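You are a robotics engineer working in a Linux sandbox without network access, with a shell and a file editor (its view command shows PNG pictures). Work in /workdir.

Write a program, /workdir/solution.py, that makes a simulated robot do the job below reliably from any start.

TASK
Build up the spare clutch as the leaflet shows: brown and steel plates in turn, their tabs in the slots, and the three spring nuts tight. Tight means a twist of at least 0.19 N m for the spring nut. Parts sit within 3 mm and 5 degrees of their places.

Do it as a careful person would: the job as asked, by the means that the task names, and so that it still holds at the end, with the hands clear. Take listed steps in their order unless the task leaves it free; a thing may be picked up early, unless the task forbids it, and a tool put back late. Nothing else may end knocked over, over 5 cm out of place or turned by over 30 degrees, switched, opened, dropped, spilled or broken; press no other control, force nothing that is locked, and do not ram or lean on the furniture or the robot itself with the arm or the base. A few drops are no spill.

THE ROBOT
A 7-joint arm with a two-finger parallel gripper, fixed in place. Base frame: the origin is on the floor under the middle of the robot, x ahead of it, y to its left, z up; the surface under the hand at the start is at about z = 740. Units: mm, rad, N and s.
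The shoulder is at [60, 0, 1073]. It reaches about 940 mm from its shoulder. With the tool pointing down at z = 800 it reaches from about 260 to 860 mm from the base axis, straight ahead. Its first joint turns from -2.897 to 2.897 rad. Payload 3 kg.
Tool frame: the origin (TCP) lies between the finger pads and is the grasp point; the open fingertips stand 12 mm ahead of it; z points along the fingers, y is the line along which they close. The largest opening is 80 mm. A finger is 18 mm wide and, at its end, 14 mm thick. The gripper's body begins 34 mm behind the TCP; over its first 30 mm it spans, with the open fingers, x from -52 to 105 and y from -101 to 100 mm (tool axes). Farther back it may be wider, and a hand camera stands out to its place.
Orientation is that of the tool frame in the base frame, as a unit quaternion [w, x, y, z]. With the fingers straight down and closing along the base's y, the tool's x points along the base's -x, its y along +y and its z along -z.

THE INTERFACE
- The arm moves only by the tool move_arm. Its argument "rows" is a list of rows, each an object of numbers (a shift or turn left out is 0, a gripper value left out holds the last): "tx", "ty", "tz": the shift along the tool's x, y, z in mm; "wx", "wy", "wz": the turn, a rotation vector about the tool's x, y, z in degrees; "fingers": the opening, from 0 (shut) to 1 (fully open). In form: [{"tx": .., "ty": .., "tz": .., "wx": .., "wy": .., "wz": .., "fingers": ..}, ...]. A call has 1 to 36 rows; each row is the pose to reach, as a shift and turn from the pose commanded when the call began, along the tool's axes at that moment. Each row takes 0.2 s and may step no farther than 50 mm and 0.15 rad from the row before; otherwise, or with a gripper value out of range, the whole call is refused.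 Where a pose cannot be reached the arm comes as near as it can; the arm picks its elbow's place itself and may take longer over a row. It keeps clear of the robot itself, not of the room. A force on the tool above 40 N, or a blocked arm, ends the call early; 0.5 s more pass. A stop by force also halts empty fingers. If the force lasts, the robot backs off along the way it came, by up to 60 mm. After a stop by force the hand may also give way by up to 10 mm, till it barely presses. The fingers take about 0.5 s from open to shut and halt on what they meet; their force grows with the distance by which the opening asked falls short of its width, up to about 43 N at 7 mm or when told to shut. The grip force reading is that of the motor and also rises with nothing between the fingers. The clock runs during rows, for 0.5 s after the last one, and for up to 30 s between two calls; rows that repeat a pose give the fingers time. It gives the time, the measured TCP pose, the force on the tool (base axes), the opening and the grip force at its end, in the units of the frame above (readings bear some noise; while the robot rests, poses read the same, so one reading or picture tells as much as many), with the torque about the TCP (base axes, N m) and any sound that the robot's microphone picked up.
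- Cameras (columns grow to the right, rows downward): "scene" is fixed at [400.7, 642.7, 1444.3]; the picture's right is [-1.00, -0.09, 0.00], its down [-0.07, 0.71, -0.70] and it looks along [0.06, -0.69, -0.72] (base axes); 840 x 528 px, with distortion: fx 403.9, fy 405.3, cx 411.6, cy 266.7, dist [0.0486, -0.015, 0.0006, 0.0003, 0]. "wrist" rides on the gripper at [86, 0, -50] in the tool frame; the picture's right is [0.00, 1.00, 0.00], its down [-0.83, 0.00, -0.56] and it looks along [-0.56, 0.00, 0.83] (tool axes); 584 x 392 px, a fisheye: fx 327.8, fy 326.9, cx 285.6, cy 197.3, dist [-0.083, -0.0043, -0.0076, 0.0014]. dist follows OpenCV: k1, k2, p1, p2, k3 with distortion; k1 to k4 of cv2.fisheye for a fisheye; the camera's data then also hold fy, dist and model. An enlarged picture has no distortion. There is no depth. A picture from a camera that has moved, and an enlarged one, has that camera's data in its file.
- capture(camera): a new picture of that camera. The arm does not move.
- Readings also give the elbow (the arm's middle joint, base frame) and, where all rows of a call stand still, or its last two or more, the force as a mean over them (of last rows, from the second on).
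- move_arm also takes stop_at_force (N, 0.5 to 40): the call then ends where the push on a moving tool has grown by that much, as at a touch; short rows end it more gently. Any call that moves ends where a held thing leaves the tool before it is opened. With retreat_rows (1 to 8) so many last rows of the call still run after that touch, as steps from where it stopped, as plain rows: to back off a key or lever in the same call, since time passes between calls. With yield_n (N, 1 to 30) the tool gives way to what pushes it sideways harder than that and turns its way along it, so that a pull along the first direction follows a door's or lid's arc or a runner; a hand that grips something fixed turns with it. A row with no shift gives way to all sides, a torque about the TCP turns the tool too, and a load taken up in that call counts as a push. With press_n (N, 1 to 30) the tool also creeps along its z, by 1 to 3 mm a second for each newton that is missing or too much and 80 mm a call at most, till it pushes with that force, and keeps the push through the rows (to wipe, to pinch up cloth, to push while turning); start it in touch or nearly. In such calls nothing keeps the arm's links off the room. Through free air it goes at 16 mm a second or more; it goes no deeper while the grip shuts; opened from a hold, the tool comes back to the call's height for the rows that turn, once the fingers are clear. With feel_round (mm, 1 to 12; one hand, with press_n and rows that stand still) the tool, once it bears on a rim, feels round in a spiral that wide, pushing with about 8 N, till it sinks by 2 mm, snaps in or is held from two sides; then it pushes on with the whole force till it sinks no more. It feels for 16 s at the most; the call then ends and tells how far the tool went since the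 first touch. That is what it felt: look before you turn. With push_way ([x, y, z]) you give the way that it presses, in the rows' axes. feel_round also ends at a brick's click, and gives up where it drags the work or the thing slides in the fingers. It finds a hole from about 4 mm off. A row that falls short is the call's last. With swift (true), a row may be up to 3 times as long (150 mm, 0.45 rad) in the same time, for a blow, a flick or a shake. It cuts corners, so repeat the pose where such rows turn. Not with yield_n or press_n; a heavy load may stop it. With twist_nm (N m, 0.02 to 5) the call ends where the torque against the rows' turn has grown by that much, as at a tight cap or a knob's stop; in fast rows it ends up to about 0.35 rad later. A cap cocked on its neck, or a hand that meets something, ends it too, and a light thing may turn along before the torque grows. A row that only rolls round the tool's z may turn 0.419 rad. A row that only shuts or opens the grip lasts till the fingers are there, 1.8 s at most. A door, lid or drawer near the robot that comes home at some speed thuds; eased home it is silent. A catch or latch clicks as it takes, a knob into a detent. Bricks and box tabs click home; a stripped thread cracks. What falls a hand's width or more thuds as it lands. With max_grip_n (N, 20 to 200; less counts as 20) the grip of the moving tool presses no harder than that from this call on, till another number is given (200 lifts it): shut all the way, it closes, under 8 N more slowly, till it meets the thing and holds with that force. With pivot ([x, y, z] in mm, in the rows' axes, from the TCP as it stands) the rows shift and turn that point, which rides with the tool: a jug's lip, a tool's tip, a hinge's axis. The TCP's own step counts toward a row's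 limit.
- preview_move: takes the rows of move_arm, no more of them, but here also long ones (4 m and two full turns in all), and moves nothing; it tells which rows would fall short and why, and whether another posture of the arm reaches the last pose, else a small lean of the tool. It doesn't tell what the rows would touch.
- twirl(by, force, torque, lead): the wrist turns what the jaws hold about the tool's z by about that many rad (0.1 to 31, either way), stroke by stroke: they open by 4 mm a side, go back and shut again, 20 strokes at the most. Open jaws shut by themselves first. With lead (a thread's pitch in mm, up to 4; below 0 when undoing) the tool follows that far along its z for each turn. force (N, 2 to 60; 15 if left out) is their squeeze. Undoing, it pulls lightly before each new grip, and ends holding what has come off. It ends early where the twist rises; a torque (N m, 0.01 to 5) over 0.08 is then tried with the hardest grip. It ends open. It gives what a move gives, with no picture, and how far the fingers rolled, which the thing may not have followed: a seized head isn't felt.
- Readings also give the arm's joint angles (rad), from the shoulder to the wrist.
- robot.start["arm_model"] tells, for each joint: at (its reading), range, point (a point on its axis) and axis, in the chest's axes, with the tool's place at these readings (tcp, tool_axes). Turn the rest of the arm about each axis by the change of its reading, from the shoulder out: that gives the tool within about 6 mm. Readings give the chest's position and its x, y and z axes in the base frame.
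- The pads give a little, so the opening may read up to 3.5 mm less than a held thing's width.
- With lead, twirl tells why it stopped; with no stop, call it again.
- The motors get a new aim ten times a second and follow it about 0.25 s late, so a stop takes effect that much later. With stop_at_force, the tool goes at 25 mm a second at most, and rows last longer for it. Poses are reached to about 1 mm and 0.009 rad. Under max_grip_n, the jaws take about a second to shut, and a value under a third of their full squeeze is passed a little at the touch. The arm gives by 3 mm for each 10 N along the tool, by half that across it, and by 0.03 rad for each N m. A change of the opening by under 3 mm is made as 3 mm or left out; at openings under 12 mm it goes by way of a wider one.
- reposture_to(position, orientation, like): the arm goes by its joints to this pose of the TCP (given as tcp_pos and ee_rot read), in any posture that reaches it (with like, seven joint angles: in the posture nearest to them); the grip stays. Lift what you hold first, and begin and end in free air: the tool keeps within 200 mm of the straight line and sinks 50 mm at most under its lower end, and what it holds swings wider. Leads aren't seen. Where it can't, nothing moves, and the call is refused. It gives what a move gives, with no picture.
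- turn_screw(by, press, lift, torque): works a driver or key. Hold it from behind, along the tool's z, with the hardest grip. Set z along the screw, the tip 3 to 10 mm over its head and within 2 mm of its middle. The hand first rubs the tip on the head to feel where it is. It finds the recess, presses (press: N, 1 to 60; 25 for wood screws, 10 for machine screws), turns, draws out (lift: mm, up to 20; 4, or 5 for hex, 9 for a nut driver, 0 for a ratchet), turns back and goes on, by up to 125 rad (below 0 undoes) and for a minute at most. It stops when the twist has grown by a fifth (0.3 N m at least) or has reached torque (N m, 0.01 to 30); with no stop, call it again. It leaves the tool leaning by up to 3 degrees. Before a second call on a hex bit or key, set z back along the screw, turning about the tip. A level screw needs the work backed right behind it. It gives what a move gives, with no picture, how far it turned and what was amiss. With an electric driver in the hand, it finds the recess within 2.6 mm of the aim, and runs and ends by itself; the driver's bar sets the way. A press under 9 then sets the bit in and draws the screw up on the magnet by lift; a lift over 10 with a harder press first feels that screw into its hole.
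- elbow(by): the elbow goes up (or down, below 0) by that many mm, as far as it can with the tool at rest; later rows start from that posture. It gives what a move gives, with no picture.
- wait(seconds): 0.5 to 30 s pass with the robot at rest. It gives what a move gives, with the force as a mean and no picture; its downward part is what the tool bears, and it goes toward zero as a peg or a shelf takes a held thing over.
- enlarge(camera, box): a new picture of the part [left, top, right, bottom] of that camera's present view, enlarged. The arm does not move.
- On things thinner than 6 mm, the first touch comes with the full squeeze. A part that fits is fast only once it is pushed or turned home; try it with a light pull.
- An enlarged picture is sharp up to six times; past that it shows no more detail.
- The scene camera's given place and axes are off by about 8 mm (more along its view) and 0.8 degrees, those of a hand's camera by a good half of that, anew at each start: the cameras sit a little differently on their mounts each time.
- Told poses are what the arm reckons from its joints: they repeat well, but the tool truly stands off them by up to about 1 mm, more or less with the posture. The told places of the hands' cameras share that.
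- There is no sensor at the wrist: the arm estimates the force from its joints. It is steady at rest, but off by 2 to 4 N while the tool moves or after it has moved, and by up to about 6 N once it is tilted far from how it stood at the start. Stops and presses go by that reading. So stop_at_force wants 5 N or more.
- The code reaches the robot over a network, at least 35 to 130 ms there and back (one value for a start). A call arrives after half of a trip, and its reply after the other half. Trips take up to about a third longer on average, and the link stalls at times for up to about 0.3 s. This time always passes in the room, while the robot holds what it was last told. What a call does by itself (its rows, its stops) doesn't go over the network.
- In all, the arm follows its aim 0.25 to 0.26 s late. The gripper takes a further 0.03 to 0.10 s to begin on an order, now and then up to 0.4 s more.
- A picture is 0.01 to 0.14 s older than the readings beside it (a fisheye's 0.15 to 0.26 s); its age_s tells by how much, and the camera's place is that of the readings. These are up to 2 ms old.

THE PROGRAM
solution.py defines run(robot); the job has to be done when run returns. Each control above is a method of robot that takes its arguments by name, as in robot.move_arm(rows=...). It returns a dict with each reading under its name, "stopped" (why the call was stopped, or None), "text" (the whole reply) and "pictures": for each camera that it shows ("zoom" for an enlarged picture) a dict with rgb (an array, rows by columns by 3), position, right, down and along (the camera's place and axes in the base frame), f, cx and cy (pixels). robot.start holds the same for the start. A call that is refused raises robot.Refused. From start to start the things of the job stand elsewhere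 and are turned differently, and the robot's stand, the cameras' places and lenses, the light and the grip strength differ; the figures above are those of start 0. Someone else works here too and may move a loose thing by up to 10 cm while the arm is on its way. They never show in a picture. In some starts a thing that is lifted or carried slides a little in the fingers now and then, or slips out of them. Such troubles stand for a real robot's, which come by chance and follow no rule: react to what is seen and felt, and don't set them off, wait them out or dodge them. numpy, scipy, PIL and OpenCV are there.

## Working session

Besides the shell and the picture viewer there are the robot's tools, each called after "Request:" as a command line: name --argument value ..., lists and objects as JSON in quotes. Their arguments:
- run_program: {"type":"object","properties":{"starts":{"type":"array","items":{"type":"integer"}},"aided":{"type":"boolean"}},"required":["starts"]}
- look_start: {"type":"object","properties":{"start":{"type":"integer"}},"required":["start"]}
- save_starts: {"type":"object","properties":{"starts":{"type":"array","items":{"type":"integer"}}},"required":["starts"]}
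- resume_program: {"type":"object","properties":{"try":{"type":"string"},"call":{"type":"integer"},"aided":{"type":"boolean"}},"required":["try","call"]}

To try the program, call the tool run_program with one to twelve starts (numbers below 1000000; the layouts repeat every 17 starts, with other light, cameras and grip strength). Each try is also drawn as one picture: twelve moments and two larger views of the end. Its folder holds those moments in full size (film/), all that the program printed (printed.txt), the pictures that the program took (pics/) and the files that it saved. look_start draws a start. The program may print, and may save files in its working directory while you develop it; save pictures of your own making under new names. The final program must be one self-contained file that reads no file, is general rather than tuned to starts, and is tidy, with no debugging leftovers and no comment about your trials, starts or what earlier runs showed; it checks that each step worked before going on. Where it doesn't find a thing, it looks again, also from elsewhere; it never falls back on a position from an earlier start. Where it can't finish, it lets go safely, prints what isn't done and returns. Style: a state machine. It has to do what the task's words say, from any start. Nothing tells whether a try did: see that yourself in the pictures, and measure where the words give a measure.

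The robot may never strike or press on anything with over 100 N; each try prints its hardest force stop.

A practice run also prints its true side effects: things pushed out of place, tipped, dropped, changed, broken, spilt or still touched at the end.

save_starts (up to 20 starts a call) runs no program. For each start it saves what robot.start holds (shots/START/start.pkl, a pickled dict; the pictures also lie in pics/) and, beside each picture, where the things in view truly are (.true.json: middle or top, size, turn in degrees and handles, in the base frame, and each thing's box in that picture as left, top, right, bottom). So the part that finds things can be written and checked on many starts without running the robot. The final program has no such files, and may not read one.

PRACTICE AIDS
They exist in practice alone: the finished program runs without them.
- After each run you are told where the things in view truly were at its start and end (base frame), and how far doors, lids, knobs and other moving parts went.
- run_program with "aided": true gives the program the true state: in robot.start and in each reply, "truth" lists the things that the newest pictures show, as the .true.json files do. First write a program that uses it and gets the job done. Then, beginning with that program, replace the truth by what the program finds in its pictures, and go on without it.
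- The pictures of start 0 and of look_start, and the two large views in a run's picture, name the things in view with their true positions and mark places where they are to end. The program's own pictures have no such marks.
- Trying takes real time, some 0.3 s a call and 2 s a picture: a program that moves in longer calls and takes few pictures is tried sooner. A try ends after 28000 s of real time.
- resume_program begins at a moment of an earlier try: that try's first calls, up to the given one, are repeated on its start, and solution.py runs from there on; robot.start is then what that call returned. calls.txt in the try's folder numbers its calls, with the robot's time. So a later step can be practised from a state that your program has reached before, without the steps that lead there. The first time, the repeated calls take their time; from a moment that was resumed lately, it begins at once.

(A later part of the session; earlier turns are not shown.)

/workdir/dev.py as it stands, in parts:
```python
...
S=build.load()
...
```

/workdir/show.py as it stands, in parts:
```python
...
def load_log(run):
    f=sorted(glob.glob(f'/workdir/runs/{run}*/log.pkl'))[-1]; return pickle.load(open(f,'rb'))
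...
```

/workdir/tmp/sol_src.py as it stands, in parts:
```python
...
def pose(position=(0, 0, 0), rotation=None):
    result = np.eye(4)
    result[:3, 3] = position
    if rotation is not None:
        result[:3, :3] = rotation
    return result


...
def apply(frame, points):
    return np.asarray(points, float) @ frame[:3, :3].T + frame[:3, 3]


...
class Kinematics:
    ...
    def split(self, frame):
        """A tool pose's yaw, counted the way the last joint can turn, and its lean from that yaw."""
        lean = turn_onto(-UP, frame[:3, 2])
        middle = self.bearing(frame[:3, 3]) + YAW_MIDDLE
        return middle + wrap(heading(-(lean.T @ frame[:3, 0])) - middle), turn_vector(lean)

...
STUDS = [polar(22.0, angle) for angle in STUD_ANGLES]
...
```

```bash
cd /workdir; cat src/80_hands.py
```

```text
# ----------------------------------------------------------------------------------------------
# Handling the parts
# ----------------------------------------------------------------------------------------------

HARD_GRIP, SOFT_GRIP = 200, 20
TOUCH = 7.0             # the force that counts as a touch, N


class Lost(Setback):
    """A loose part is not where it was thought to be."""


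class BasketLost(Setback):
    """The basket is not where it was thought to be."""


class DriverAskew(Setback):
    """The nut driver does not hang in the fingers as it was thought to."""


def misfit(shape, a, b):
    """How far apart two poses of a shape are, in mm and in degrees, turns that don't matter left out."""
    angle = angle_between(a[:3, 2], b[:3, 2])
    if shape in RINGS or shape is COVER:
        angle = max(angle, abs(wrap(heading((inverse(a) @ b)[:3, 0]), GRIP_SYMMETRY[shape])))
    return np.linalg.norm(a[:3, 3] - b[:3, 3]), angle


def inspect(bench, part):
    """Looks closely at a loose part from two sides, and gives it with the pose at which it lies."""
    shape, terrain, frame = part.shape, bench.terrain(part), part.frame
    radius, distance, slant = (26, 150, 28) if is_small(shape) else (135, 260, 15) if shape is DRIVER else (78, 200, 20)
    for _ in range(3):
        aim, views = frame[:3, 3], []
        ground = np.r_[aim[:2], min(aim[2], terrain.height(aim + polar(LOOKS[shape].radii[0], 45)))]
        for _ in range(2):
            views.append(bench.look(aim, radius, distance, slant, avoid=[view.eye for view in views], target=part))
        frame, quality = identify(shape, views, ground, 14, terrain.buries, frame)
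        debug('inspect', views, [(shape, frame)], quality, terrain.buries)  # DEV
        if quality < LEAST_QUALITY:
            break
        if math.dist(frame[:3, 3], aim) < 9:
            return Thing(shape, frame)
    raise Lost("the %s is not where it was" % shape.name)


def squared(hold):
    """A part's pose in the tool's frame, once the pads have centred it and set its axis square."""
    axis = hold[:3, 2]
    endwise = abs(axis[1]) > 0.7
    rotation = turn_onto(axis, unit(axis * (not endwise, endwise, not endwise))) @ hold[:3, :3]
    return pose(hold[:3, 3] * (1, endwise, 1), rotation)


def pick(bench, part, grip, tool):
    """Takes the part, after a last look from just above it."""
    arm, shape, terrain = bench.arm, part.shape, bench.terrain(part)
    bench.travel(raised(tool, 35), grip.opening)
    view = bench.eye.zoom(part.position, shape.radius + 12)
    frame, quality = refine(shape, [view], part.frame, (1, 1, 0.5, 1, 1, 1), cover=terrain.buries)
    debug('pregrasp', [view], [(shape, frame)], quality, terrain.buries)  # DEV
    if quality < 0.8 * LEAST_QUALITY or misfit(shape, frame, part.frame)[0] > 3:
        raise Lost("the %s has moved" % shape.name)
    tool = shifted(tool, frame[:3, 3] - part.position)
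    part_frame = pose(frame[:3, 3], part.frame[:3, :3])
    arm.go(raised(tool, 22))
    flush = shape in RINGS and apply(grip.tool, FINGERTIP * UP)[2] > 0
    arm.feel(raised(tool, -3.0 * flush), TOUCH)
    if arm.position[2] > tool[2, 3] + (4.5 if shape in (COVER, DRIVER) else 2.5):
        raise Lost("the fingers met something on their way to the %s" % shape.name)
    arm.fingers(0, max_grip_n=SOFT_GRIP if shape is SPRING else HARD_GRIP)
    print('   grip', shape.name, 'gap', arm.gap, 'of', grip.width, 'slant', round(grip.slant), 'tilt', round(angle_between(tool[:3, 2], -UP)), 'short', round(arm.position[2] - tool[2, 3], 1))  # DEV
    if not -3.5 < arm.gap - grip.width < 2.0:
        arm.fingers(grip.opening)
        raise Lost("the fingers missed the %s" % shape.name)
    bench.loose.remove(part)
    hold = inverse(arm.pose) @ part_frame
    bench.held, bench.held_width = Thing(shape, squared(hold) if is_small(shape) else hold), grip.width
    lift_off(bench, 30)
    if not holds(bench):
        raise Setback("the %s did not come with the fingers" % shape.name)


def lift_off(bench, height):
    bench.arm.go(raised(bench.arm.pose, height), stride=15.0)


def holds(bench):
    return bench.held is not None and bench.arm.gap > bench.held_width - 4.0


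def sight_held(bench):
    """Measures how the part lies in the fingers. Gives the picture."""
    arm, shape = bench.arm, bench.held.shape
    if not holds(bench):
        raise Setback("the %s slipped out of the fingers" % shape.name)
    expected, axes, cover = arm.pose @ bench.held.frame, arm.pose[:3, :3], within([bench.basket])
    view = bench.eye.zoom(expected[:3, 3], shape.radius + 14)
    if len(visible_edges(shape, expected, view, cover)[0]) < 0.6 * len(visible_edges(shape, expected, view)[0]):
        return view
    # The pads keep a small part square, and a spring's outline does not tell how it has swung between them.
    slack = (2, 1, 2, 0.1, 0.1, 0.1) if shape is SPRING else (2, 1, 2, 1, 6, 1) if is_small(shape) else (2, 1, 2, 3, 6, 3)
    frame, quality = refine(shape, [view], expected, slack, cover=cover, axes=axes)
    if quality < 0.65:
        pad = arm.pose @ pose(6 * UP)
        frames = [pad @ pose((0, 0, slide), turn(y=swing)) @ inverse(pad) @ expected for slide in (0, -4, 4, 8)
                  for swing in ((0,) if shape is SPRING else (0, -8, 8, -16, 16, -26, 26, -38, 38))]
        for _, guess in search(shape, view, frames, 12, 0.4 if is_small(shape) else 0.8, 6):
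            guess, merit = refine(shape, [view], guess, slack, cover=cover, axes=axes)
            aside = axes[:, 1] @ (guess - expected)[:3, 3]
            if merit > quality + 0.05 and abs(aside) < (2.0 if is_small(shape) else 15.0):
                frame, quality = guess, merit
    debug('held', [view], [(shape, frame)], quality, cover)  # DEV
    print('      moved in hand', np.round(axes.T @ (frame - expected)[:3, 3], 2), np.round(axes.T @ turn_vector(frame @ inverse(expected)), 1), 'gap', arm.gap)  # DEV
    if quality < LEAST_QUALITY:
        raise Setback("the %s is not to be made out in the fingers" % shape.name)
    # One picture tells a small part's distance poorly: unless it has slid, what was known of that stands.
    ray, shift = unit(expected[:3, 3] - view.eye), (frame - expected)[:3, 3]
    if is_small(shape) and np.linalg.norm(np.cross(ray, shift)) < 0.7 and abs(ray @ shift) < 2.0:
        frame = shifted(frame, -(ray @ shift) * ray)
    bench.held = Thing(shape, inverse(arm.pose) @ frame)
    return view


def sight_basket(bench, view=None, *hiding):
    """Measures where the basket stands, as seen from where the hand is now. Gives the picture."""
    view = view or bench.eye.zoom(apply(bench.basket.frame, 18 * UP), 66)
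    held = [Thing(bench.held.shape, view.tool @ bench.held.frame)] if bench.held else []
    cover = within(bench.fitted + held + list(hiding))
    known = raised(bench.basket.frame, bench.table.height + BASKET_FLOOR - bench.basket.position[2])
    fits = [refine(BASKET, [view], frame, (2, 2, 1, 0.1, 0.1, 1), spreads, cover)
            for frame, spreads in ((bench.basket.frame, (0.7, 0.5, 0.3, 0.2)), (known, (1.5, 1.0, 0.7, 0.5, 0.3, 0.2)))]
    if max(quality for _, quality in fits) < 0.58:
        frames = [known @ pose(rotation=turn(z=yaw)) for yaw in range(-12, 13, 3)]
        fits.append(locate(BASKET, [view], frames, 20, 1.0, (3, 3, 1, 0.1, 0.1, 2), 3, cover))
    frame, quality = max(fits, key=lambda fit: fit[1] - 0.015 * min(3.0, math.dist(fit[0][:3, 3], bench.basket.position)))
    debug('basket', [view], [(BASKET, frame)], quality, cover)  # DEV
    if quality < (0.4 if held and held[0].shape is COVER else 0.5):
        raise BasketLost("the basket is not where it was")
    bench.put_basket(pose(frame[:3, 3], turn(z=heading(frame[:, 0]))))
    return view


def let_go(bench):
    """Opens the fingers and draws them straight up."""
    bench.arm.fingers(bench.arm.gap + RELEASE + 1)
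    bench.held = None
    lift_off(bench, 45)


def bring_to_seat(bench, step):
    """Puts the held part on its seat. Tells whether that can be done as it lies in the fingers."""
    arm, shape = bench.arm, step.shape
    entry = bench.terrain().lift(apply(bench.basket.frame @ step.frame, shape.skin), 4) + 2.5
    hover = STUD_TOP + (25 if shape in (SPRING, NUT) else 6) - step.skin()[:, 2].min()
    for attempt in range(7):
        _, plan = plan_seating(bench, step, bench.held.frame, bench.held_width, arm.pose if attempt else None)
        if plan is None:
            return False
        tool, drop = plan
        ready = raised(tool, max(entry, drop))
        off = np.linalg.norm(apply(ready, bench.held.position) - apply(arm.pose, bench.held.position))
        askew = np.linalg.norm(turn_vector(ready @ inverse(arm.pose)))
        print('      to seat: off %.2f askew %.2f drop %.1f entry %.1f' % (off, askew, drop, entry))  # DEV
        if attempt == 0 or askew > 8:
            bench.travel(raised(tool, hover))
            view = sight_held(bench)
            sight_basket(bench, None if is_small(shape) else view)
        elif off < 1.0 and askew < (3.0 if is_small(shape) else 1.0):
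            break
        else:
            arm.go(ready, stride=8.0)
            sight_held(bench)
    else:
        raise Setback("the %s does not stay still in the fingers" % shape.name)
    arm.go(ready, stride=8.0)
    if entry > drop:
        arm.feel(raised(tool, drop - 1.0), TOUCH)
        short = arm.position[2] - raised(tool, drop)[2, 3]
        print('      seated short by %.1f' % short, arm.force, arm.reply['stopped'] is not None)  # DEV
        # A spring that is well over its stud finds the rest of the way by itself.
        if short > (20.0 if shape is SPRING else 2.5):
            raise Setback("the %s caught on its way to its seat" % shape.name)
    let_go(bench)
    return True


def check_seated(bench, step):
    """Looks into the basket. Gives the part as it lies at its seat, or None if it doesn't."""
    shape, seat = step.shape, bench.basket.frame @ step.frame
    bench.travel(bench.viewpoint(seat[:3, 3], 170, 20, heading(-bench.arm.pose[:3, 0])))
    view = sight_basket(bench, None, Thing(shape, seat))
    seat = bench.basket.frame @ step.frame
    if is_small(shape):
        view = bench.eye.zoom(seat[:3, 3], 24)
    cover = within([bench.basket] + bench.fitted[6:])
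    frames = [seat @ pose(rotation=turn(z=spin)) for spin in (range(0, 60, 6) if shape is NUT else (0,))]
    frame = pose(seat[:3, 3], search(shape, view, frames, 2, 0.4)[0][1][:3, :3])
    frame, quality = best_fit(shape, [view], [refine(shape, [view], frame, (1, 1, 1, 2, 2, 2), cover=cover)], cover)
    debug('check', [view], [(shape, frame)], quality, cover)  # DEV
    print('      check off %.2f askew %.2f' % misfit(shape, seat, frame), (inverse(seat) @ frame)[:3, 3].round(2))  # DEV
    return as_fitted(bench, step, frame) if quality > LEAST_QUALITY else None


def as_fitted(bench, step, frame):
    """The step's part, if at this pose it lies in its seat; else None."""
    seat = bench.basket.frame @ step.frame
    off, askew = misfit(step.shape, seat, frame)
    return Thing(step.shape, frame if step.shape is NUT else seat) if off < 2.8 and askew < 5 else None


def rummage(bench, shape, phantoms):
    """Looks from three sides for a part that has fallen on the basket. Gives it, or None."""
    radius, distance = (85, 190) if is_small(shape) else (140, 260)
    views = []
    for _ in range(3):
        views.append(bench.look(bench.basket.position + 10 * UP, radius, distance, 18, avoid=[view.eye for view in views]))
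    return find_in_basket(shape, views, [bench.basket] + bench.fitted, bench.terrain(), phantoms)


def park(bench):
    """Lays the held part on a free spot. Gives it as it is expected to lie there."""
    arm = bench.arm
    bench.travel(raised(plan_parking(bench), 30))
    with contextlib.suppress(Setback):
        sight_held(bench)
    if not holds(bench):
        raise Setback("the %s slipped out of the fingers" % bench.held.shape.name)
    tool = plan_parking(bench)
    bench.travel(raised(tool, 12))
    arm.feel(raised(tool, 0.5), TOUCH)
    part = Thing(bench.held.shape, arm.pose @ bench.held.frame)
    bench.loose.append(part)
    let_go(bench)
    return part


def nudge(bench, part, first, last):
    """Pushes the part along with the shut fingers. Gives it as it is expected to lie then."""
    arm = bench.arm
    bench.travel(raised(first, 25), 0.0)
    if not arm.feel(first, TOUCH) or arm.position[2] < first[2, 3] + 2.5:
        arm.feel(last, TOUCH)
    push = (arm.position - first[:3, 3]) * (1, 1, 0)
    lift_off(bench, 40)
    return Thing(part.shape, shifted(part.frame, push))
```

```bash
cd /workdir; cat > t25.py <<'E'
from show import *
import sys
for r in sorted(glob.glob('runs/%s*'%sys.argv[1])):
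    L=load_log(r.split('/')[-1]); st=L['states']; off=st[0]['call']
    for k,s in enumerate(st[:-1]):
        if s['state']!='tighten': continue
        n=st[k+1]
        if not n['held']: continue
        end=S.apply(n['held'][1],S.SOCKET_END); top=S.apply(n['fixed'][0][1],S.STUDS[s['tight']]+(0,0,44.9))
        rows=[]; P0=None
        for name,kw,rep in L['calls'][s['call']-off:n['call']-off]:
            if 'ee_rot' not in rep: continue
            w,x,y,z=rep['ee_rot']; P=S.pose(rep['tcp_pos'],S.Rotation.from_quat([x,y,z,w]).as_matrix())
            if 'press_n' in kw:
                if P0 is None: P0=last
                rows.append('   tcp %s sock %s F %s T %s %s'%((P-P0)[:3,3].round(1),(S.apply(P,end)-top).round(1),np.array(rep['force']),np.array(rep['torque']),np.round(rep['joint angles'],2)))
            last=P
        if len(rows)>int(sys.argv[2]): print(r[-7:],k,n['state'][:4]); print('\n'.join(rows))
E
python3 t25.py 036_start4 12 | head -90; python3 t25.py 042 10
```

```text
start42 135 reco
   tcp [-0.2  0.3 -0.6] sock [-0.6 -0.7 -1.7] F [0.8 0.8 5.3] T [-0.21  0.2  -0.06] [-0.08  0.56  1.15  1.79 -0.51  1.1  -1.79]
   tcp [-0.3  0.1 -0.6] sock [-1.  -0.6 -1.7] F [0.9 0.2 7.8] T [-0.21  0.15  0.04] [-0.08  0.54  1.14  1.81 -0.49  1.07 -1.72]
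   tcp [-0.4  0.2 -0.6] sock [-0.7 -0.4 -1.6] F [ 0.5 -0.1  5.7] T [-0.21  0.18  0.03] [-0.09  0.53  1.14  1.83 -0.47  1.05 -1.65]
   tcp [-0.8  0.7 -0.6] sock [-0.8 -0.2 -1.6] F [-0.1  1.5  4. ] T [-0.27  0.09 -0.12] [-0.09  0.51  1.13  1.84 -0.45  1.02 -1.57]
   tcp [-0.4  0.7 -0.5] sock [-1.2  0.3 -1.6] F [-0.1  0.3  5.3] T [-0.18  0.05 -0.05] [-0.09  0.5   1.12  1.85 -0.43  1.   -1.5 ]
   tcp [-0.1  0.4 -0.5] sock [-1.2  0.2 -1.6] F [-0.6 -0.1  6.4] T [-0.37  0.08 -0.09] [-0.09  0.48  1.11  1.87 -0.41  0.96 -1.43]
   tcp [-0.5  0.8 -0.5] sock [-1.6  0.6 -1.6] F [-0.6 -0.6  4.9] T [-0.09  0.13 -0.06] [-0.09  0.46  1.1   1.88 -0.39  0.94 -1.35]
   tcp [-0.2  0.9 -0.5] sock [-1.4  0.9 -1.6] F [-2.2  0.2  5.4] T [-0.05  0.03 -0.08] [-0.09  0.45  1.09  1.9  -0.38  0.91 -1.28]
   tcp [-0.2  0.4 -0.5] sock [-1.  -0.5 -1.6] F [ 0.8 -0.1  5. ] T [-0.19  0.08 -0.03] [-0.08  0.43  1.08  1.91 -0.36  0.88 -1.2 ]
   tcp [-0.4  0.1 -0.6] sock [-1.  -0.1 -1.6] F [ 0.  -0.9  6.2] T [-0.06  0.13 -0.1 ] [-0.08  0.41  1.07  1.93 -0.35  0.85 -1.12]
   tcp [-0.5  0.4 -0.6] sock [-1.  -0.2 -1.6] F [-0.1  0.1  5.6] T [-0.09  0.13 -0.04] [-0.07  0.39  1.05  1.95 -0.33  0.83 -1.04]
   tcp [-0.4  0.6 -0.6] sock [-1.   0.2 -1.6] F [ 0.6 -0.6  6.4] T [-0.24  0.19  0.05] [-0.06  0.37  1.04  1.96 -0.32  0.8  -0.96]
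   tcp [-0.5  0.5 -0.6] sock [-0.8  0.1 -1.6] F [-1.   0.4  5.7] T [-0.16  0.18 -0.01] [-0.05  0.35  1.02  1.98 -0.31  0.78 -0.88]
   tcp [-0.5  0.5 -0.7] sock [-1.3  0.3 -1.8] F [-0.3 -0.2  5.3] T [-0.11  0.12  0.03] [-0.04  0.34  1.    1.99 -0.3   0.75 -0.8 ]
   tcp [ 0.   0.9 -0.7] sock [-1.2  0.7 -1.8] F [-1.  -0.6  7. ] T [-0.11  0.17  0.01] [-0.03  0.33  0.98  2.   -0.29  0.73 -0.72]
   tcp [-0.2  1.  -0.7] sock [-1.3  0.7 -1.8] F [-0.9 -0.8  7.1] T [0.01 0.14 0.01] [-0.01  0.31  0.96  2.01 -0.29  0.71 -0.64]
   tcp [-0.2  1.1 -0.7] sock [-1.1  0.8 -1.8] F [-1.8 -0.5  4.4] T [-0.07  0.21 -0.04] [ 0.01  0.3   0.94  2.02 -0.28  0.69 -0.55]
   tcp [ 0.1  0.4 -1. ] sock [-1.4  1.2 -2.1] F [-0.3 -0.4  6.1] T [0.06 0.06 0.09] [ 0.02  0.28  0.93  2.03 -0.28  0.67 -0.46]
start42 137 reco
   tcp [-0.4  0.4  0. ] sock [-0.1  0.6 -2.4] F [ 1.  -0.5  5.3] T [-0.13  0.08 -0.01] [ 0.11  0.72  1.03  1.47 -0.47  1.38 -1.86]
   tcp [-1.1  0.5  0. ] sock [-0.3  0.5 -2.4] F [1.1 0.  4.4] T [-0.17 -0.02 -0.06] [ 0.1   0.71  1.03  1.49 -0.45  1.35 -1.78]
   tcp [-1.3 -0.2  0.2] sock [-0.   0.3 -2.2] F [ 1.4 -1.   7.6] T [-0.13  0.16  0.04] [ 0.09  0.69  1.02  1.52 -0.43  1.31 -1.7 ]
   tcp [-1.1  0.1  0.2] sock [ 0.1  0.2 -2.2] F [1.  1.5 6.9] T [-0.33  0.23 -0.05] [ 0.09  0.68  1.01  1.53 -0.41  1.29 -1.63]
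   tcp [-0.8  0.   0. ] sock [-0.1  0.4 -2.4] F [1.6 0.1 5.5] T [-0.17  0.34 -0.06] [ 0.08  0.66  1.    1.55 -0.39  1.26 -1.55]
   tcp [-1.1 -0.1  0. ] sock [-0.1  0.5 -2.4] F [ 0.4 -1.8  6.8] T [-0.1   0.17 -0.02] [ 0.08  0.64  0.99  1.57 -0.38  1.23 -1.47]
   tcp [-0.9  0.1  0. ] sock [-0.3  0.4 -2.4] F [-0.2  0.1  5.4] T [-0.12  0.04  0.04] [ 0.08  0.63  0.98  1.59 -0.36  1.21 -1.4 ]
   tcp [-1.1  0.3  0. ] sock [-0.2  0.8 -2.4] F [ 1.7 -0.1  6.2] T [-0.17  0.3   0.01] [ 0.08  0.61  0.97  1.61 -0.34  1.18 -1.32]
   tcp [-1.2  0.6  0. ] sock [-0.4  1.  -2.4] F [ 0.5 -0.3  6.1] T [-0.11  0.   -0.08] [ 0.08  0.59  0.96  1.63 -0.33  1.15 -1.24]
   tcp [-0.9  0.3  0. ] sock [-0.5  0.8 -2.4] F [-0.5  1.1  8. ] T [-0.24  0.05  0.08] [ 0.08  0.57  0.95  1.65 -0.31  1.12 -1.16]
   tcp [-0.9  0.4  0. ] sock [-0.2  0.7 -2.4] F [ 1.1 -0.4  4.9] T [-0.15  0.2   0.09] [ 0.08  0.56  0.93  1.66 -0.3   1.09 -1.08]
   tcp [-0.7  0.6  0. ] sock [-0.5  1.3 -2.4] F [1.1 0.1 7.7] T [-0.17  0.23  0.05] [ 0.09  0.54  0.92  1.68 -0.29  1.07 -1.01]
   tcp [-1.3  0.4  0. ] sock [-0.6  1.4 -2.4] F [ 0.4 -0.1  7.9] T [-0.2   0.45 -0.04] [ 0.09  0.52  0.91  1.7  -0.28  1.04 -0.93]
   tcp [-1.1  0.2  0. ] sock [-0.8  1.9 -2.4] F [-0.4  1.   6.6] T [-0.21  0.14  0.01] [ 0.1   0.5   0.89  1.72 -0.26  1.01 -0.84]
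   tcp [-1.1  0.6  0. ] sock [-0.7  2.1 -2.4] F [-0.6  0.   5.4] T [-0.24  0.24 -0.07] [ 0.11  0.48  0.88  1.74 -0.26  0.99 -0.76]
   tcp [-1.  -0.2  0. ] sock [-0.6  2.  -2.4] F [-0.4  0.3  7.3] T [-0.07  0.16  0.06] [ 0.12  0.47  0.86  1.75 -0.25  0.96 -0.68]
   tcp [-1.2  0.2  0. ] sock [-0.6  2.  -2.4] F [ 0.5 -1.6  6.4] T [0.07 0.18 0.07] [ 0.13  0.45  0.84  1.76 -0.24  0.94 -0.6 ]
   tcp [-1.3  0.   0. ] sock [-0.2  1.8 -2.4] F [0.5 1.4 8.6] T [ 0.    0.08 -0.01] [ 0.14  0.44  0.82  1.78 -0.24  0.92 -0.51]
start42 141 reco
   tcp [-0.3 -0.1  0. ] sock [ 0.3  0.6 -2.1] F [1.8 0.3 5.4] T [-0.04  0.12  0.1 ] [ 0.22  0.79  0.93  1.28 -0.44  1.43 -1.9 ]
   tcp [-0.3 -0.1  0. ] sock [ 0.7  0.5 -2.1] F [0.7 0.4 4.7] T [ 0.03 -0.14 -0.05] [ 0.21  0.78  0.92  1.31 -0.42  1.4  -1.82]
   tcp [-0.5  0.3  0.1] sock [ 0.7  0.2 -2. ] F [ 2.2 -1.6  6.5] T [-0.1   0.26  0.02] [ 0.2   0.76  0.91  1.33 -0.41  1.37 -1.74]
   tcp [0.  0.4 0.1] sock [ 0.6  0.2 -2. ] F [ 2.5 -0.5  5. ] T [-0.1   0.    0.02] [ 0.2   0.74  0.9   1.35 -0.39  1.34 -1.66]
   tcp [ 0.4  0.4 -0.1] sock [ 1.2  0.4 -2.2] F [0.8 0.6 6.5] T [-0.2  -0.15  0.04] [ 0.19  0.73  0.89  1.37 -0.37  1.31 -1.58]
   tcp [ 0.5  0.1 -0.1] sock [ 1.2  0.8 -2.2] F [ 1.4 -0.5  4.1] T [ 0.   -0.08 -0.01] [ 0.18  0.71  0.88  1.4  -0.35  1.28 -1.51]
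   tcp [ 0.8  0.1 -0.1] sock [ 1.5  0.7 -2.2] F [2.7 0.9 6.6] T [-0.28  0.09  0.15] [ 0.18  0.7   0.87  1.42 -0.34  1.25 -1.43]
   tcp [ 0.4 -0.1 -0.1] sock [ 1.5  0.3 -2.2] F [1.  0.  3.5] T [-0.02 -0.17 -0.08] [ 0.18  0.67  0.86  1.45 -0.32  1.22 -1.35]
   tcp [ 0.6  0.3 -0.1] sock [ 1.3 -0.1 -2.2] F [1.8 0.2 4.7] T [-0.04 -0.17 -0.05] [ 0.18  0.66  0.85  1.47 -0.31  1.19 -1.27]
   tcp [ 0.6 -0.6 -0.2] sock [ 1.4 -0.3 -2.3] F [1.8 0.  5.3] T [-0.15  0.05 -0.04] [ 0.18  0.64  0.84  1.49 -0.3   1.16 -1.19]
   tcp [ 0.3 -0.5 -0.2] sock [ 0.7 -0.4 -2.3] F [2.4 0.6 6.3] T [-0.17  0.02 -0.04] [ 0.18  0.62  0.82  1.51 -0.29  1.13 -1.11]
   tcp [-0.1 -0.6  0. ] sock [ 1.  -0.4 -2.1] F [1.7 0.2 5.2] T [-0.12 -0.01 -0.01] [ 0.19  0.6   0.81  1.54 -0.28  1.1  -1.03]
   tcp [-0.3 -0.7  0. ] sock [ 0.4 -0.3 -2.1] F [1.4 1.2 4.4] T [-0.3   0.06  0.05] [ 0.19  0.58  0.79  1.56 -0.26  1.07 -0.94]
   tcp [ 0.  -0.6  0. ] sock [ 0.6 -0.4 -2.1] F [ 0.9 -0.8  7.8] T [-0.07 -0.01  0.04] [ 0.2   0.57  0.78  1.57 -0.26  1.04 -0.86]
   tcp [ 0.  -1.  -0.1] sock [ 0.8 -0.4 -2.2] F [ 1.1 -0.7  5. ] T [-0.1   0.04  0.03] [ 0.21  0.55  0.76  1.6  -0.25  1.02 -0.78]
   tcp [ 0.2 -0.6 -0.1] sock [ 0.3 -0.6 -2.2] F [0.7 0.2 6.7] T [-0.17  0.07 -0.06] [ 0.22  0.54  0.74  1.6  -0.25  1.   -0.7 ]
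   tcp [ 0.1 -0.4 -0.1] sock [ 0.4 -0.4 -2.2] F [2.5 0.8 5.5] T [-0.09  0.26  0.01] [ 0.24  0.52  0.72  1.62 -0.24  0.98 -0.6 ]
   tcp [-0.4 -0.5 -0.1] sock [ 0.3 -0.4 -2.2] F [2.7 0.9 6.1] T [-0.25  0.21  0.06] [ 0.25  0.51  0.7   1.64 -0.24  0.96 -0.52]
start47 128 reco
   tcp [-0.2 -1.2  0.1] sock [-0.4  0.2 -0.1] F [ 1.3 -1.   6.6] T [ 0.04  0.06 -0.17] [ 0.2   0.66  0.96  1.52 -0.52  1.23 -1.83]
   tcp [-0.2 -1.1  0.1] sock [-0.  -0.1 -0.1] F [ 0.5 -1.9  5.6] T [ 0.1  -0.13 -0.13] [ 0.21  0.65  0.95  1.53 -0.51  1.22 -1.75]
   tcp [-0.2 -1.2  0.1] sock [ 0.   0.3 -0.1] F [ 0.6 -1.6  5.2] T [ 0.1  -0.18 -0.02] [ 0.21  0.63  0.94  1.54 -0.49  1.2  -1.67]
   tcp [-0.5 -1.3  0.1] sock [-0.3  0.4 -0.1] F [ 1.1 -1.6  7.1] T [ 0.11  0.16 -0.07] [ 0.21  0.62  0.93  1.56 -0.48  1.18 -1.59]
   tcp [-0.2 -1.2  0.1] sock [-0.1  0.2 -0.1] F [ 1.1 -1.2  5.4] T [ 0.09 -0.18 -0.24] [ 0.21  0.61  0.92  1.56 -0.46  1.16 -1.51]
   tcp [-0.9 -0.6  0. ] sock [-0.4  0.9 -0.2] F [ 0.8 -1.3  5.9] T [ 0.22  0.1  -0.11] [ 0.22  0.6   0.9   1.58 -0.45  1.14 -1.43]
   tcp [-0.1 -0.3  0.2] sock [-0.2  1.1 -0. ] F [ 1.6 -1.7  8.2] T [-0.17 -0.05 -0.15] [ 0.22  0.59  0.89  1.58 -0.43  1.13 -1.36]
   tcp [-0.2 -0.7  0.1] sock [ 0.1  0.9 -0.1] F [ 2.3 -0.6  5.4] T [ 0.02 -0.02  0.04] [ 0.22  0.58  0.88  1.6  -0.42  1.11 -1.28]
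   tcp [-0.3 -0.7  0.1] sock [-0.3  1.7 -0. ] F [ 0.7 -2.2  5.7] T [ 0.18  0.06 -0.19] [ 0.23  0.56  0.87  1.61 -0.4   1.09 -1.2 ]
   tcp [ 0.  -0.8  0.1] sock [-0.3  1.2 -0.1] F [ 1.4 -1.9  6.5] T [0.12 0.07 0.01] [ 0.24  0.55  0.85  1.62 -0.39  1.08 -1.12]
   tcp [ 0.2 -0.8  0.1] sock [-0.   0.6 -0.1] F [ 1.3 -0.1  6.7] T [ 0.24 -0.25 -0.1 ] [ 0.24  0.55  0.84  1.62 -0.38  1.06 -1.04]
   tcp [ 0.7 -1.2  0.4] sock [0.3 0.3 0.2] F [ 3.6 -0.3  4.1] T [ 0.2  -0.06 -0.04] [ 0.25  0.53  0.82  1.64 -0.36  1.04 -0.96]
   tcp [ 0.  -1.  -0.1] sock [-0.   0.8 -0.3] F [ 2.4 -1.3  5.2] T [ 0.05  0.01 -0.26] [ 0.26  0.52  0.81  1.65 -0.36  1.02 -0.88]
   tcp [ 0.5 -1.  -0.2] sock [ 0.2 -0.  -0.4] F [ 0.8 -0.6  6.6] T [ 0.11 -0.06 -0.07] [ 0.27  0.51  0.79  1.66 -0.35  1.01 -0.79]
   tcp [ 0.3 -1.2 -0.2] sock [ 0.4  0.7 -0.4] F [ 1.3 -0.3  5.4] T [-0.21  0.09 -0.13] [ 0.28  0.5   0.78  1.67 -0.34  1.   -0.71]
   tcp [ 0.2 -1.  -0.3] sock [-0.1  0.3 -0.5] F [ 2.2 -0.5  5.9] T [-0.05 -0.17 -0.04] [ 0.29  0.49  0.76  1.67 -0.33  0.98 -0.62]
   tcp [-0.2 -1.1 -0.3] sock [-0.2  0.3 -0.5] F [ 0.  -1.8  5.9] T [ 0.14 -0.09 -0.09] [ 0.3   0.48  0.74  1.69 -0.32  0.96 -0.54]
   tcp [-0.4 -1.  -0.3] sock [ 0.1  0.8 -0.4] F [-0.7 -1.7  7.1] T [ 0.1  -0.16 -0.27] [ 0.31  0.47  0.73  1.7  -0.32  0.95 -0.46]
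start35 4 tigh
   tcp [ 0.6  0.3 -0.1] sock [-0.2 -0.5 -1.5] F [-0.3 -0.9  6. ] T [-0.13  0.24  0.11] [ 0.7   0.24  0.19  1.87 -0.04  0.97 -1.74]
   tcp [0.8 0.6 0. ] sock [-0.1 -1.  -1.5] F [ 1.9 -1.6  2.9] T [-0.12  0.4   0.1 ] [ 0.71  0.24  0.19  1.87 -0.03  0.97 -1.66]
   tcp [ 0.5  0.4 -0.1] sock [ 0.  -1.6 -1.5] F [ 1.1 -4.3  6.6] T [-0.1   0.31  0.13] [ 0.72  0.24  0.18  1.87 -0.03  0.96 -1.57]
   tcp [0.7 1.  0. ] sock [ 0.1 -1.8 -1.5] F [-0.1 -2.   7.4] T [-0.4   0.22  0.05] [ 0.72  0.24  0.17  1.87 -0.03  0.96 -1.48]
   tcp [ 0.1  3.  -1.2] sock [-0.3  1.6 -2.6] F [ 0.2 -1.3  3.6] T [-0.05  0.2   0.01] [ 0.73  0.24  0.17  1.88 -0.02  0.95 -1.4 ]
   tcp [ 0.6  2.8 -1.1] sock [-0.5  1.7 -2.5] F [-0.5 -0.7  5.6] T [-0.15  0.24  0.06] [ 0.73  0.24  0.17  1.88 -0.02  0.95 -1.4 ]
   tcp [ 1.   1.9 -1. ] sock [-0.1  1.6 -2.4] F [-0.3 -1.4  6.7] T [-0.1   0.28  0.04] [ 0.73  0.23  0.16  1.89 -0.01  0.94 -1.32]
   tcp [ 0.6  0.5 -1. ] sock [ 0.2  1.9 -2.3] F [ 0.6 -0.4  6.3] T [-0.12  0.47  0.1 ] [ 0.74  0.22  0.16  1.91 -0.01  0.92 -1.24]
   tcp [ 0.7  0.  -1. ] sock [ 0.1  1.5 -2.3] F [ 1.9 -1.5  3.9] T [0.37 0.44 0.15] [ 0.74  0.22  0.15  1.91 -0.    0.91 -1.16]
   tcp [ 0.8 -0.4 -1.1] sock [ 0.4  0.9 -2.4] F [-1.6 -1.4  5.7] T [0.32 0.14 0.11] [ 0.75  0.22  0.14  1.92 -0.    0.9  -1.07]
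   tcp [ 0.5 -1.8 -1. ] sock [ 0.1  0.5 -2.2] F [-0.7 -2.9  5.2] T [0.47 0.18 0.03] [ 0.75  0.21  0.13  1.93  0.    0.88 -0.99]
   tcp [ 0.5 -1.9 -1. ] sock [ 0.   0.4 -2.2] F [ 1.4 -0.5  5.9] T [0.15 0.6  0.14] [ 0.76  0.21  0.13  1.94  0.    0.88 -0.9 ]
   tcp [ 0.4 -1.7 -1. ] sock [ 0.5  0.3 -2.2] F [-0.3 -1.7  4.3] T [0.54 0.31 0.21] [ 0.77  0.21  0.12  1.94 -0.    0.87 -0.81]
   tcp [ 0.1 -1.7 -1.1] sock [ 0.4  0.2 -2.3] F [ 0.8 -0.1  6.2] T [0.44 0.21 0.09] [ 0.78  0.2   0.11  1.95 -0.01  0.86 -0.72]
   tcp [ 0.6 -2.3 -1.1] sock [ 0.9 -0.2 -2.3] F [0.  0.7 5.5] T [0.47 0.25 0.07] [ 0.78  0.2   0.1   1.95 -0.    0.86 -0.64]
   tcp [ 0.  -2.2 -6.2] sock [ 1.2 -0.7 -7.3] F [ 2.7 -1.4  0.3] T [ 0.39 -0.23  0.15] [ 0.79  0.2   0.1   1.96 -0.02  0.84 -0.53]
   tcp [-0.3 -1.7 -6.2] sock [ 1.5 -0.8 -7.3] F [ 2.4 -1.9  4.9] T [ 0.36 -0.13  0.04] [ 0.79  0.2   0.1   1.96 -0.02  0.84 -0.53]
start35 6 lay_
   tcp [ 0.4 -0.2  0. ] sock [ 0.9  0.  -2.1] F [ 0.5 -2.   7.6] T [-0.01  0.28  0.01] [ 0.65  0.45  0.23  1.55 -0.05  1.18 -1.75]
   tcp [-0.3 -0.3  0. ] sock [ 1.1  0.2 -2.1] F [ 1.6 -1.   4.9] T [-0.05  0.2   0.06] [ 0.66  0.44  0.22  1.56 -0.05  1.17 -1.66]
   tcp [-0.4 -0.6 -0.1] sock [ 1.9  0.1 -2.2] F [ 3.6 -2.3  5. ] T [-0.17  0.12 -0.02] [ 0.66  0.44  0.21  1.57 -0.05  1.16 -1.58]
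   tcp [-0.9 -0.6 -0.1] sock [ 2.1 -0.3 -2.2] F [ 0.5 -1.   5.3] T [-0.28 -0.04  0.05] [ 0.67  0.43  0.2   1.58 -0.04  1.15 -1.49]
   tcp [-2.2 -0.8 -0.1] sock [ 1.3 -0.2 -2.2] F [ 4.1 -2.1  4.4] T [-0.11 -0.01 -0.04] [ 0.68  0.42  0.18  1.6  -0.04  1.13 -1.4 ]
   tcp [-2.6 -0.6 -0.1] sock [ 1.2 -0.2 -2.2] F [ 3.5 -2.9  6.8] T [ 0.19 -0.22  0.13] [ 0.69  0.42  0.18  1.6  -0.04  1.13 -1.32]
   tcp [-3.9 -0.4 -0.7] sock [-0.7  0.8 -2.8] F [ 1.1 -0.2  5.8] T [ 0.01 -0.49  0.11] [ 0.7   0.41  0.17  1.61 -0.02  1.12 -1.24]
   tcp [-4.1 -0.1 -0.5] sock [-0.7  0.9 -2.6] F [3.4 1.1 6.4] T [ 0.02 -0.04  0.22] [ 0.71  0.41  0.16  1.61 -0.02  1.11 -1.15]
   tcp [-3.5 -1.  -0.3] sock [-0.6  0.8 -2.4] F [-0.2 -0.3  5. ] T [ 0.25 -0.24  0.19] [ 0.71  0.4   0.14  1.62 -0.01  1.1  -1.07]
   tcp [-3.  -1.4 -0.3] sock [-0.5  0.8 -2.4] F [ 1.  -0.7  7.7] T [ 0.06 -0.16  0.13] [ 0.72  0.4   0.14  1.63 -0.    1.1  -0.99]
   tcp [-2.9 -1.3 -0.2] sock [-0.4  1.  -2.3] F [ 1.2 -0.8  4.4] T [ 0.49 -0.31  0.14] [ 0.73  0.4   0.13  1.63 -0.    1.09 -0.9 ]
   tcp [-2.6 -2.  -0.4] sock [-0.1  1.  -2.5] F [ 0.5 -1.5  5.1] T [ 0.27 -0.2   0.02] [ 0.74  0.39  0.12  1.64  0.    1.08 -0.83]
   tcp [-2.5 -3.2 -0.3] sock [-0.4 -0.3 -2.4] F [0.3 0.2 5.4] T [ 0.33 -0.17  0.07] [ 0.74  0.39  0.1   1.64  0.01  1.08 -0.74]
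   tcp [-2.5 -2.8 -0.3] sock [-0.4 -0.3 -2.4] F [ 3.7 -0.2  5.1] T [0.2  0.05 0.31] [ 0.76  0.39  0.09  1.64  0.01  1.08 -0.65]
   tcp [-2.2 -2.4 -0.5] sock [-0.5 -0.5 -2.6] F [2.9 0.2 3.7] T [ 0.25 -0.22  0.08] [ 0.77  0.39  0.08  1.64  0.01  1.08 -0.56]
   tcp [-1.9 -2.4 -0.6] sock [-0.2 -0.2 -2.7] F [ 0.3 -0.1  7.1] T [ 0.25 -0.06  0.07] [ 0.78  0.39  0.07  1.64  0.01  1.07 -0.48]
   tcp [-2.8 -2.1 -6.3] sock [-2.1 -1.9 -8.4] F [ 1.7 -1.4 -1.9] T [ 0.24 -0.19  0.09] [ 0.79  0.4   0.06  1.65  0.01  1.07 -0.39]
   tcp [-1.5 -1.4 -8.9] sock [ -1.8  -1.9 -11. ] F [ 1.2 -2.4  5.1] T [-0.12  0.28  0.1 ] [ 0.79  0.41  0.06  1.64  0.01  1.07 -0.39]
```

```bash
cd /workdir; python3 t24.py 036 | cut -c1-200; grep -h "touch idle\|sunk\|does not sink" runs/036_start4[27]/printed.txt runs/036_start3[46]/printed.txt runs/037*/printed.txt | cut -c1-200; cat runs/042_start35/calls.txt | tail -5
```

```text
start34 124 reco 0.0,-0.7 -0.3,-0.7 -0.7,-0.7 -0.9,-0.2 -0.6,-0.4 -0.4,0.5 -0.9,0.1 -0.6,0.5 -0.1,0.5 -0.1,0.7 -0.1,0.4 0.1,0.8 0.4,0.6 0.5,1.0 0.8,0.9 0.3,0.8 0.4,0.3 0.4,0.6
start34 126 reco 0.3,0.1 0.1,-0.3 0.0,-0.8 -0.5,-1.5 -0.3,-1.0 -0.4,-0.9 -0.8,-0.8 -0.8,-1.0 -1.1,-0.7 -1.1,-0.0 -0.7,0.1 -1.1,0.2 -0.8,0.1 -0.8,-0.2 -0.7,0.4 -0.8,0.4 -0.6,0.4 -0.3,0.7
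start34 128 reco -0.4,0.5 -0.1,1.0 0.4,0.7 0.6,0.0 1.2,-0.1 0.8,-1.0 0.9,-0.9 0.3,-1.2 0.3,-0.8 0.1,-1.4 -0.2,-1.1 -0.2,-0.6 -0.7,-0.2 -0.6,0.0 -0.6,0.2 -0.4,0.4 -0.6,0.6 -0.1,1.1
start34 130 tigh -0.1,0.5 0.1,0.0 0.3,-0.3 -0.2,-0.1 0.2,-0.6 0.1,-0.3 0.4,-0.4* 0.6,-0.1* 0.9,0.2*
start34 131 tigh -0.4,0.4*
start34 132 reco 0.9,0.5 1.3,0.2 2.1,0.1 2.8,-0.3 2.6,-0.3 2.5,-0.6 3.0,-1.2 2.6,-1.5 2.4,-1.6 2.7,-2.4 2.4,-1.9 2.4,-2.2 1.7,-2.3 1.6,-2.7 1.8,-2.8 1.2,-2.6 0.9,-2.5 0.8,-2.5
start34 134 reco 1.0,-0.4 1.5,-0.8 1.4,-1.3 1.8,-1.6 1.6,-2.2 1.7,-2.6 1.5,-2.7 1.3,-2.4 0.8,-2.6 0.2,-2.5 0.3,-2.3 -0.3,-1.8 -0.2,-1.9 0.1,-1.9 -0.1,-2.0 -0.4,-1.9 -0.4,-1.8 -0.2,-1.4
start34 136 lay_ 0.2,-0.0 0.5,0.2 0.3,0.1 0.5,0.2 0.4,-0.0 0.1,-0.3 0.3,-0.3 0.2,-0.3* 0.1,0.0*
start36 123 reco -0.7,-0.3 -0.6,-0.5 -0.7,-0.4 -1.0,-0.7 -1.0,-0.6 -1.2,0.0 -1.2,-0.1 -1.0,0.2 -0.7,0.2 -0.9,0.2 -0.8,0.1 -0.6,0.5 -0.4,0.2 -0.7,0.1 -0.5,0.5 -0.5,0.7 -0.3,0.9 -0.7,0.7
start36 125 tigh -0.5,0.4 -0.8,0.4 -0.5,0.3 -0.7,0.5 -0.4,0.6 -0.5,0.9 -0.4,0.7 -0.7,1.5* -0.7,2.2* -0.7,2.2*
start36 126 reco 0.1,-0.3 -0.1,-0.7 -0.1,-1.2 -0.5,-1.2 -0.9,-1.1 -1.6,-1.0 -1.9,-0.9 -1.8,-1.1 -2.4,-0.5 -2.6,-0.4 -2.7,0.4 -2.3,0.0 -2.4,0.6 -2.3,0.5 -2.5,1.2 -2.1,1.4 -1.8,1.7 -1.0,2.0
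start36 128 tigh -0.4,-0.4 -0.6,0.1 -0.4,0.3 -0.6,0.2 -0.2,0.3 -0.3,0.3 -0.1,0.5 -0.2,0.4* 0.0,0.1* 0.0,0.2*
start36 129 lay_ 0.2,-0.9 0.0,-1.5 -0.1,-1.7 -0.4,-1.6 -1.1,-1.8 -1.5,-1.7 -2.3,-1.1 -2.4,-1.2 -2.2,-0.8 -2.2,-0.1 -2.2,0.4 -1.7,0.6 -1.3,1.0 -0.8,1.1 -0.8,-0.3* -0.6,0.2* -0.7,-0.0*
start42 135 reco -0.6,-0.7 -1.0,-0.6 -0.7,-0.4 -0.8,-0.2 -1.2,0.3 -1.2,0.2 -1.6,0.6 -1.4,0.9 -1.0,-0.5 -1.0,-0.1 -1.0,-0.2 -1.0,0.2 -0.8,0.1 -1.3,0.3 -1.2,0.7 -1.3,0.7 -1.1,0.8 -1.4,1.2
start42 137 reco -0.1,0.6 -0.3,0.5 -0.0,0.3 0.1,0.2 -0.1,0.4 -0.1,0.5 -0.3,0.4 -0.2,0.8 -0.4,1.0 -0.5,0.8 -0.2,0.7 -0.5,1.3 -0.6,1.4 -0.8,1.9 -0.7,2.1 -0.6,2.0 -0.6,2.0 -0.2,1.8
start42 139 tigh 0.4,0.2 0.6,1.0 0.2,1.1 0.7,0.5 0.3,0.9 0.3,0.6 0.6,0.6* 0.5,0.7* 0.3,1.0*
start42 140 tigh -0.1,0.9 -0.1,1.2 -0.1,0.9 0.1,1.4 -0.1,1.3 0.1,1.3 0.1,1.2* -0.6,2.0* -0.7,2.3*
start42 141 reco 0.3,0.6 0.7,0.5 0.7,0.2 0.6,0.2 1.2,0.4 1.2,0.8 1.5,0.7 1.5,0.3 1.3,-0.1 1.4,-0.3 0.7,-0.4 1.0,-0.4 0.4,-0.3 0.6,-0.4 0.8,-0.4 0.3,-0.6 0.4,-0.4 0.3,-0.4
start42 143 lay_ 0.1,0.1 -0.2,0.5 -0.0,0.3 -0.0,0.5 -0.1,0.0 -0.0,0.3 -0.1,-0.1 -0.0,-0.2* 0.1,0.5*
start47 128 reco -0.4,0.2 -0.0,-0.1 0.0,0.3 -0.3,0.4 -0.1,0.2 -0.4,0.9 -0.2,1.1 0.1,0.9 -0.3,1.7 -0.3,1.2 -0.0,0.6 0.3,0.3 -0.0,0.8 0.2,-0.0 0.4,0.7 -0.1,0.3 -0.2,0.3 0.1,0.8
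start47 130 tigh 0.2,0.5 0.1,0.3 -0.1,0.1 0.3,0.2 0.4,0.3 0.3,0.4* -0.2,0.8* -0.5,1.0*
start47 131 tigh -0.2,0.5 0.4,0.4 0.1,0.6 0.0,0.5 0.3,0.1 0.2,0.5 0.2,0.5 0.1,1.0* -0.4,1.6* 0.1,1.8*
start47 132 lay_ -0.4,0.9 0.7,1.2 1.0,0.5 0.9,0.6 1.1,1.2 0.9,0.8 1.2,1.3 0.9,1.4 1.6,0.9* 1.0,1.6* 1.2,0.8*
start50 110 reco -0.2,-0.3 0.0,-0.6 0.0,-0.5 -0.0,-1.3 -0.1,-1.1 -0.2,-0.9 -0.6,-0.8 -0.5,-0.6 -0.5,-0.6 -0.5,-0.5 -0.8,-0.6 -0.7,-0.5 -0.8,-0.2 -0.8,0.0 -0.8,0.2 -1.1,0.1 -0.5,0.2 -0.8,0.4
start50 112 tigh -0.5,0.2 -0.4,0.3 -0.3,0.7 -0.1,0.5 -0.1,0.5 0.0,0.7 -0.7,0.2 -0.3,1.2* -0.1,1.1*
start50 113 tigh 0.4,0.6 0.3,0.6 -0.0,0.1* -0.0,0.7*
start50 114 lay_ -0.3,0.1 -0.2,1.3 -0.3,1.1 -0.1,0.9 -0.1,0.9 0.1,0.7 -0.4,0.9 0.0,0.7 -0.2,1.1* 0.0,1.1*
      touch idle -0.02 [-0.45 -0.42  0.72]
Setback: the socket does not sink over the nut.
      touch idle -0.04 [-0.15 -0.25  2.34]
Setback: the socket does not sink over the nut.
      touch idle -0.04 [ 0.05 -0.61  2.1 ]
      sunk [ 2.2  2.5  2.4  2.4  2.5  2.6  3.4  7.9 11.4]
      touch idle -0.02 [-0.21 -0.65  2.2 ]
      sunk [ 2.2  2.5  2.5  2.5  2.6  2.7  5.9 11.4 11.5]
      touch idle 0.02 [ 0.35 -0.6   2.01]
Setback: the socket does not sink over the nut.
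      touch idle -0.00 [ 0.14 -0.35  2.05]
      sunk [ 2.   2.2  2.2  2.2  2.3  2.2  2.6  7.7 11. ]
      touch idle -0.04 [ 0.16 -0.46  0.16]
Setback: the socket does not sink over the nut.
      touch idle -0.12 [-0.01 -0.21  0.68]
      sunk [0.7 0.7 0.7 0.9 1.  5.5 9.6 9.6]
      touch idle -0.20 [ 0.08 -0.61  0.9 ]
      sunk [0.9 0.9 0.9 0.7 0.7 0.8 1.1 4.5 9.7 9.7]
      touch idle -0.16 [-0.27 -0.48  0.77]
      sunk [0.8 1.1 1.1 1.1 1.1 1.1 1.2 1.3 5.2 9.1 9.8]
      touch idle -0.02 [-0.02 -0.92  0.48]
      touch idle -0.02 [0.07 0.66 0.79]
Setback: the socket does not sink over the nut.
      touch idle 0.05 [-0.14 -0.04  0.73]
Setback: the socket does not sink over the nut.
      touch idle 0.05 [ 0.07 -0.21  0.85]
Setback: the socket does not sink over the nut.
      touch idle 0.00 [-0.77  0.4   1.15]
      touch idle 0.00 [-0.26 -0.4   1.46]
      sunk [ 1.6  1.5  1.5  1.6  1.7  1.8  5.   9.  10.4]
      touch idle 0.02 [ 0.1  -0.19  6.26]
      sunk [6.4]
      touch idle 0.00 [-0.22 -0.49  1.01]
Setback: the socket does not sink over the nut.
      touch idle 0.03 [-0.38 -0.36  1.24]
Setback: the socket does not sink over the nut.
      touch idle 0.10 [-0.42 -0.2   1.04]
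      sunk [ 1.1  1.4  1.4  1.4  1.5  1.5  2.   7.6 10.7]
      touch idle 0.06 [ 0.09 -0.26 -0.07]
Setback: the socket does not sink over the nut.
      touch idle -0.05 [0.61 0.35 0.81]
      sunk [0.8 0.8 0.9 0.9 0.9 1.  0.9 4.5 9.6 9.6]
      touch idle 0.03 [-0.43 -0.03  0.58]
Setback: the socket does not sink over the nut.
      touch idle 0.01 [-0.32  0.27  0.45]
      sunk [0.5 0.9 1.1 1.1 1.1 1.2 1.3 5.2 9.8 9.8]
      touch idle 0.08 [-0.17  0.57  0.69]
      sunk [0.7 0.7 0.7 0.6 0.6 0.7 0.3 0.3 0.8 0.6 0.6 0.7 0.6 0.6 4.8 9.8 9.8]
      touch idle 0.04 [-0.18  0.36  8.34]
      sunk [8.3]
      touch idle -0.03 [-0.28  0.64  8.64]
      sunk [8.6]
      touch idle -0.05 [0.24 0.35 8.3 ]
      sunk [8.3]
      touch idle -0.04 [-0.26  0.43  6.26]
      sunk [6.4]
813 1715.0 s move_arm
814 1715.1 s enlarge
815 1720.3 s move_arm
816 1720.4 s enlarge
817 1729.1 s move_arm
```

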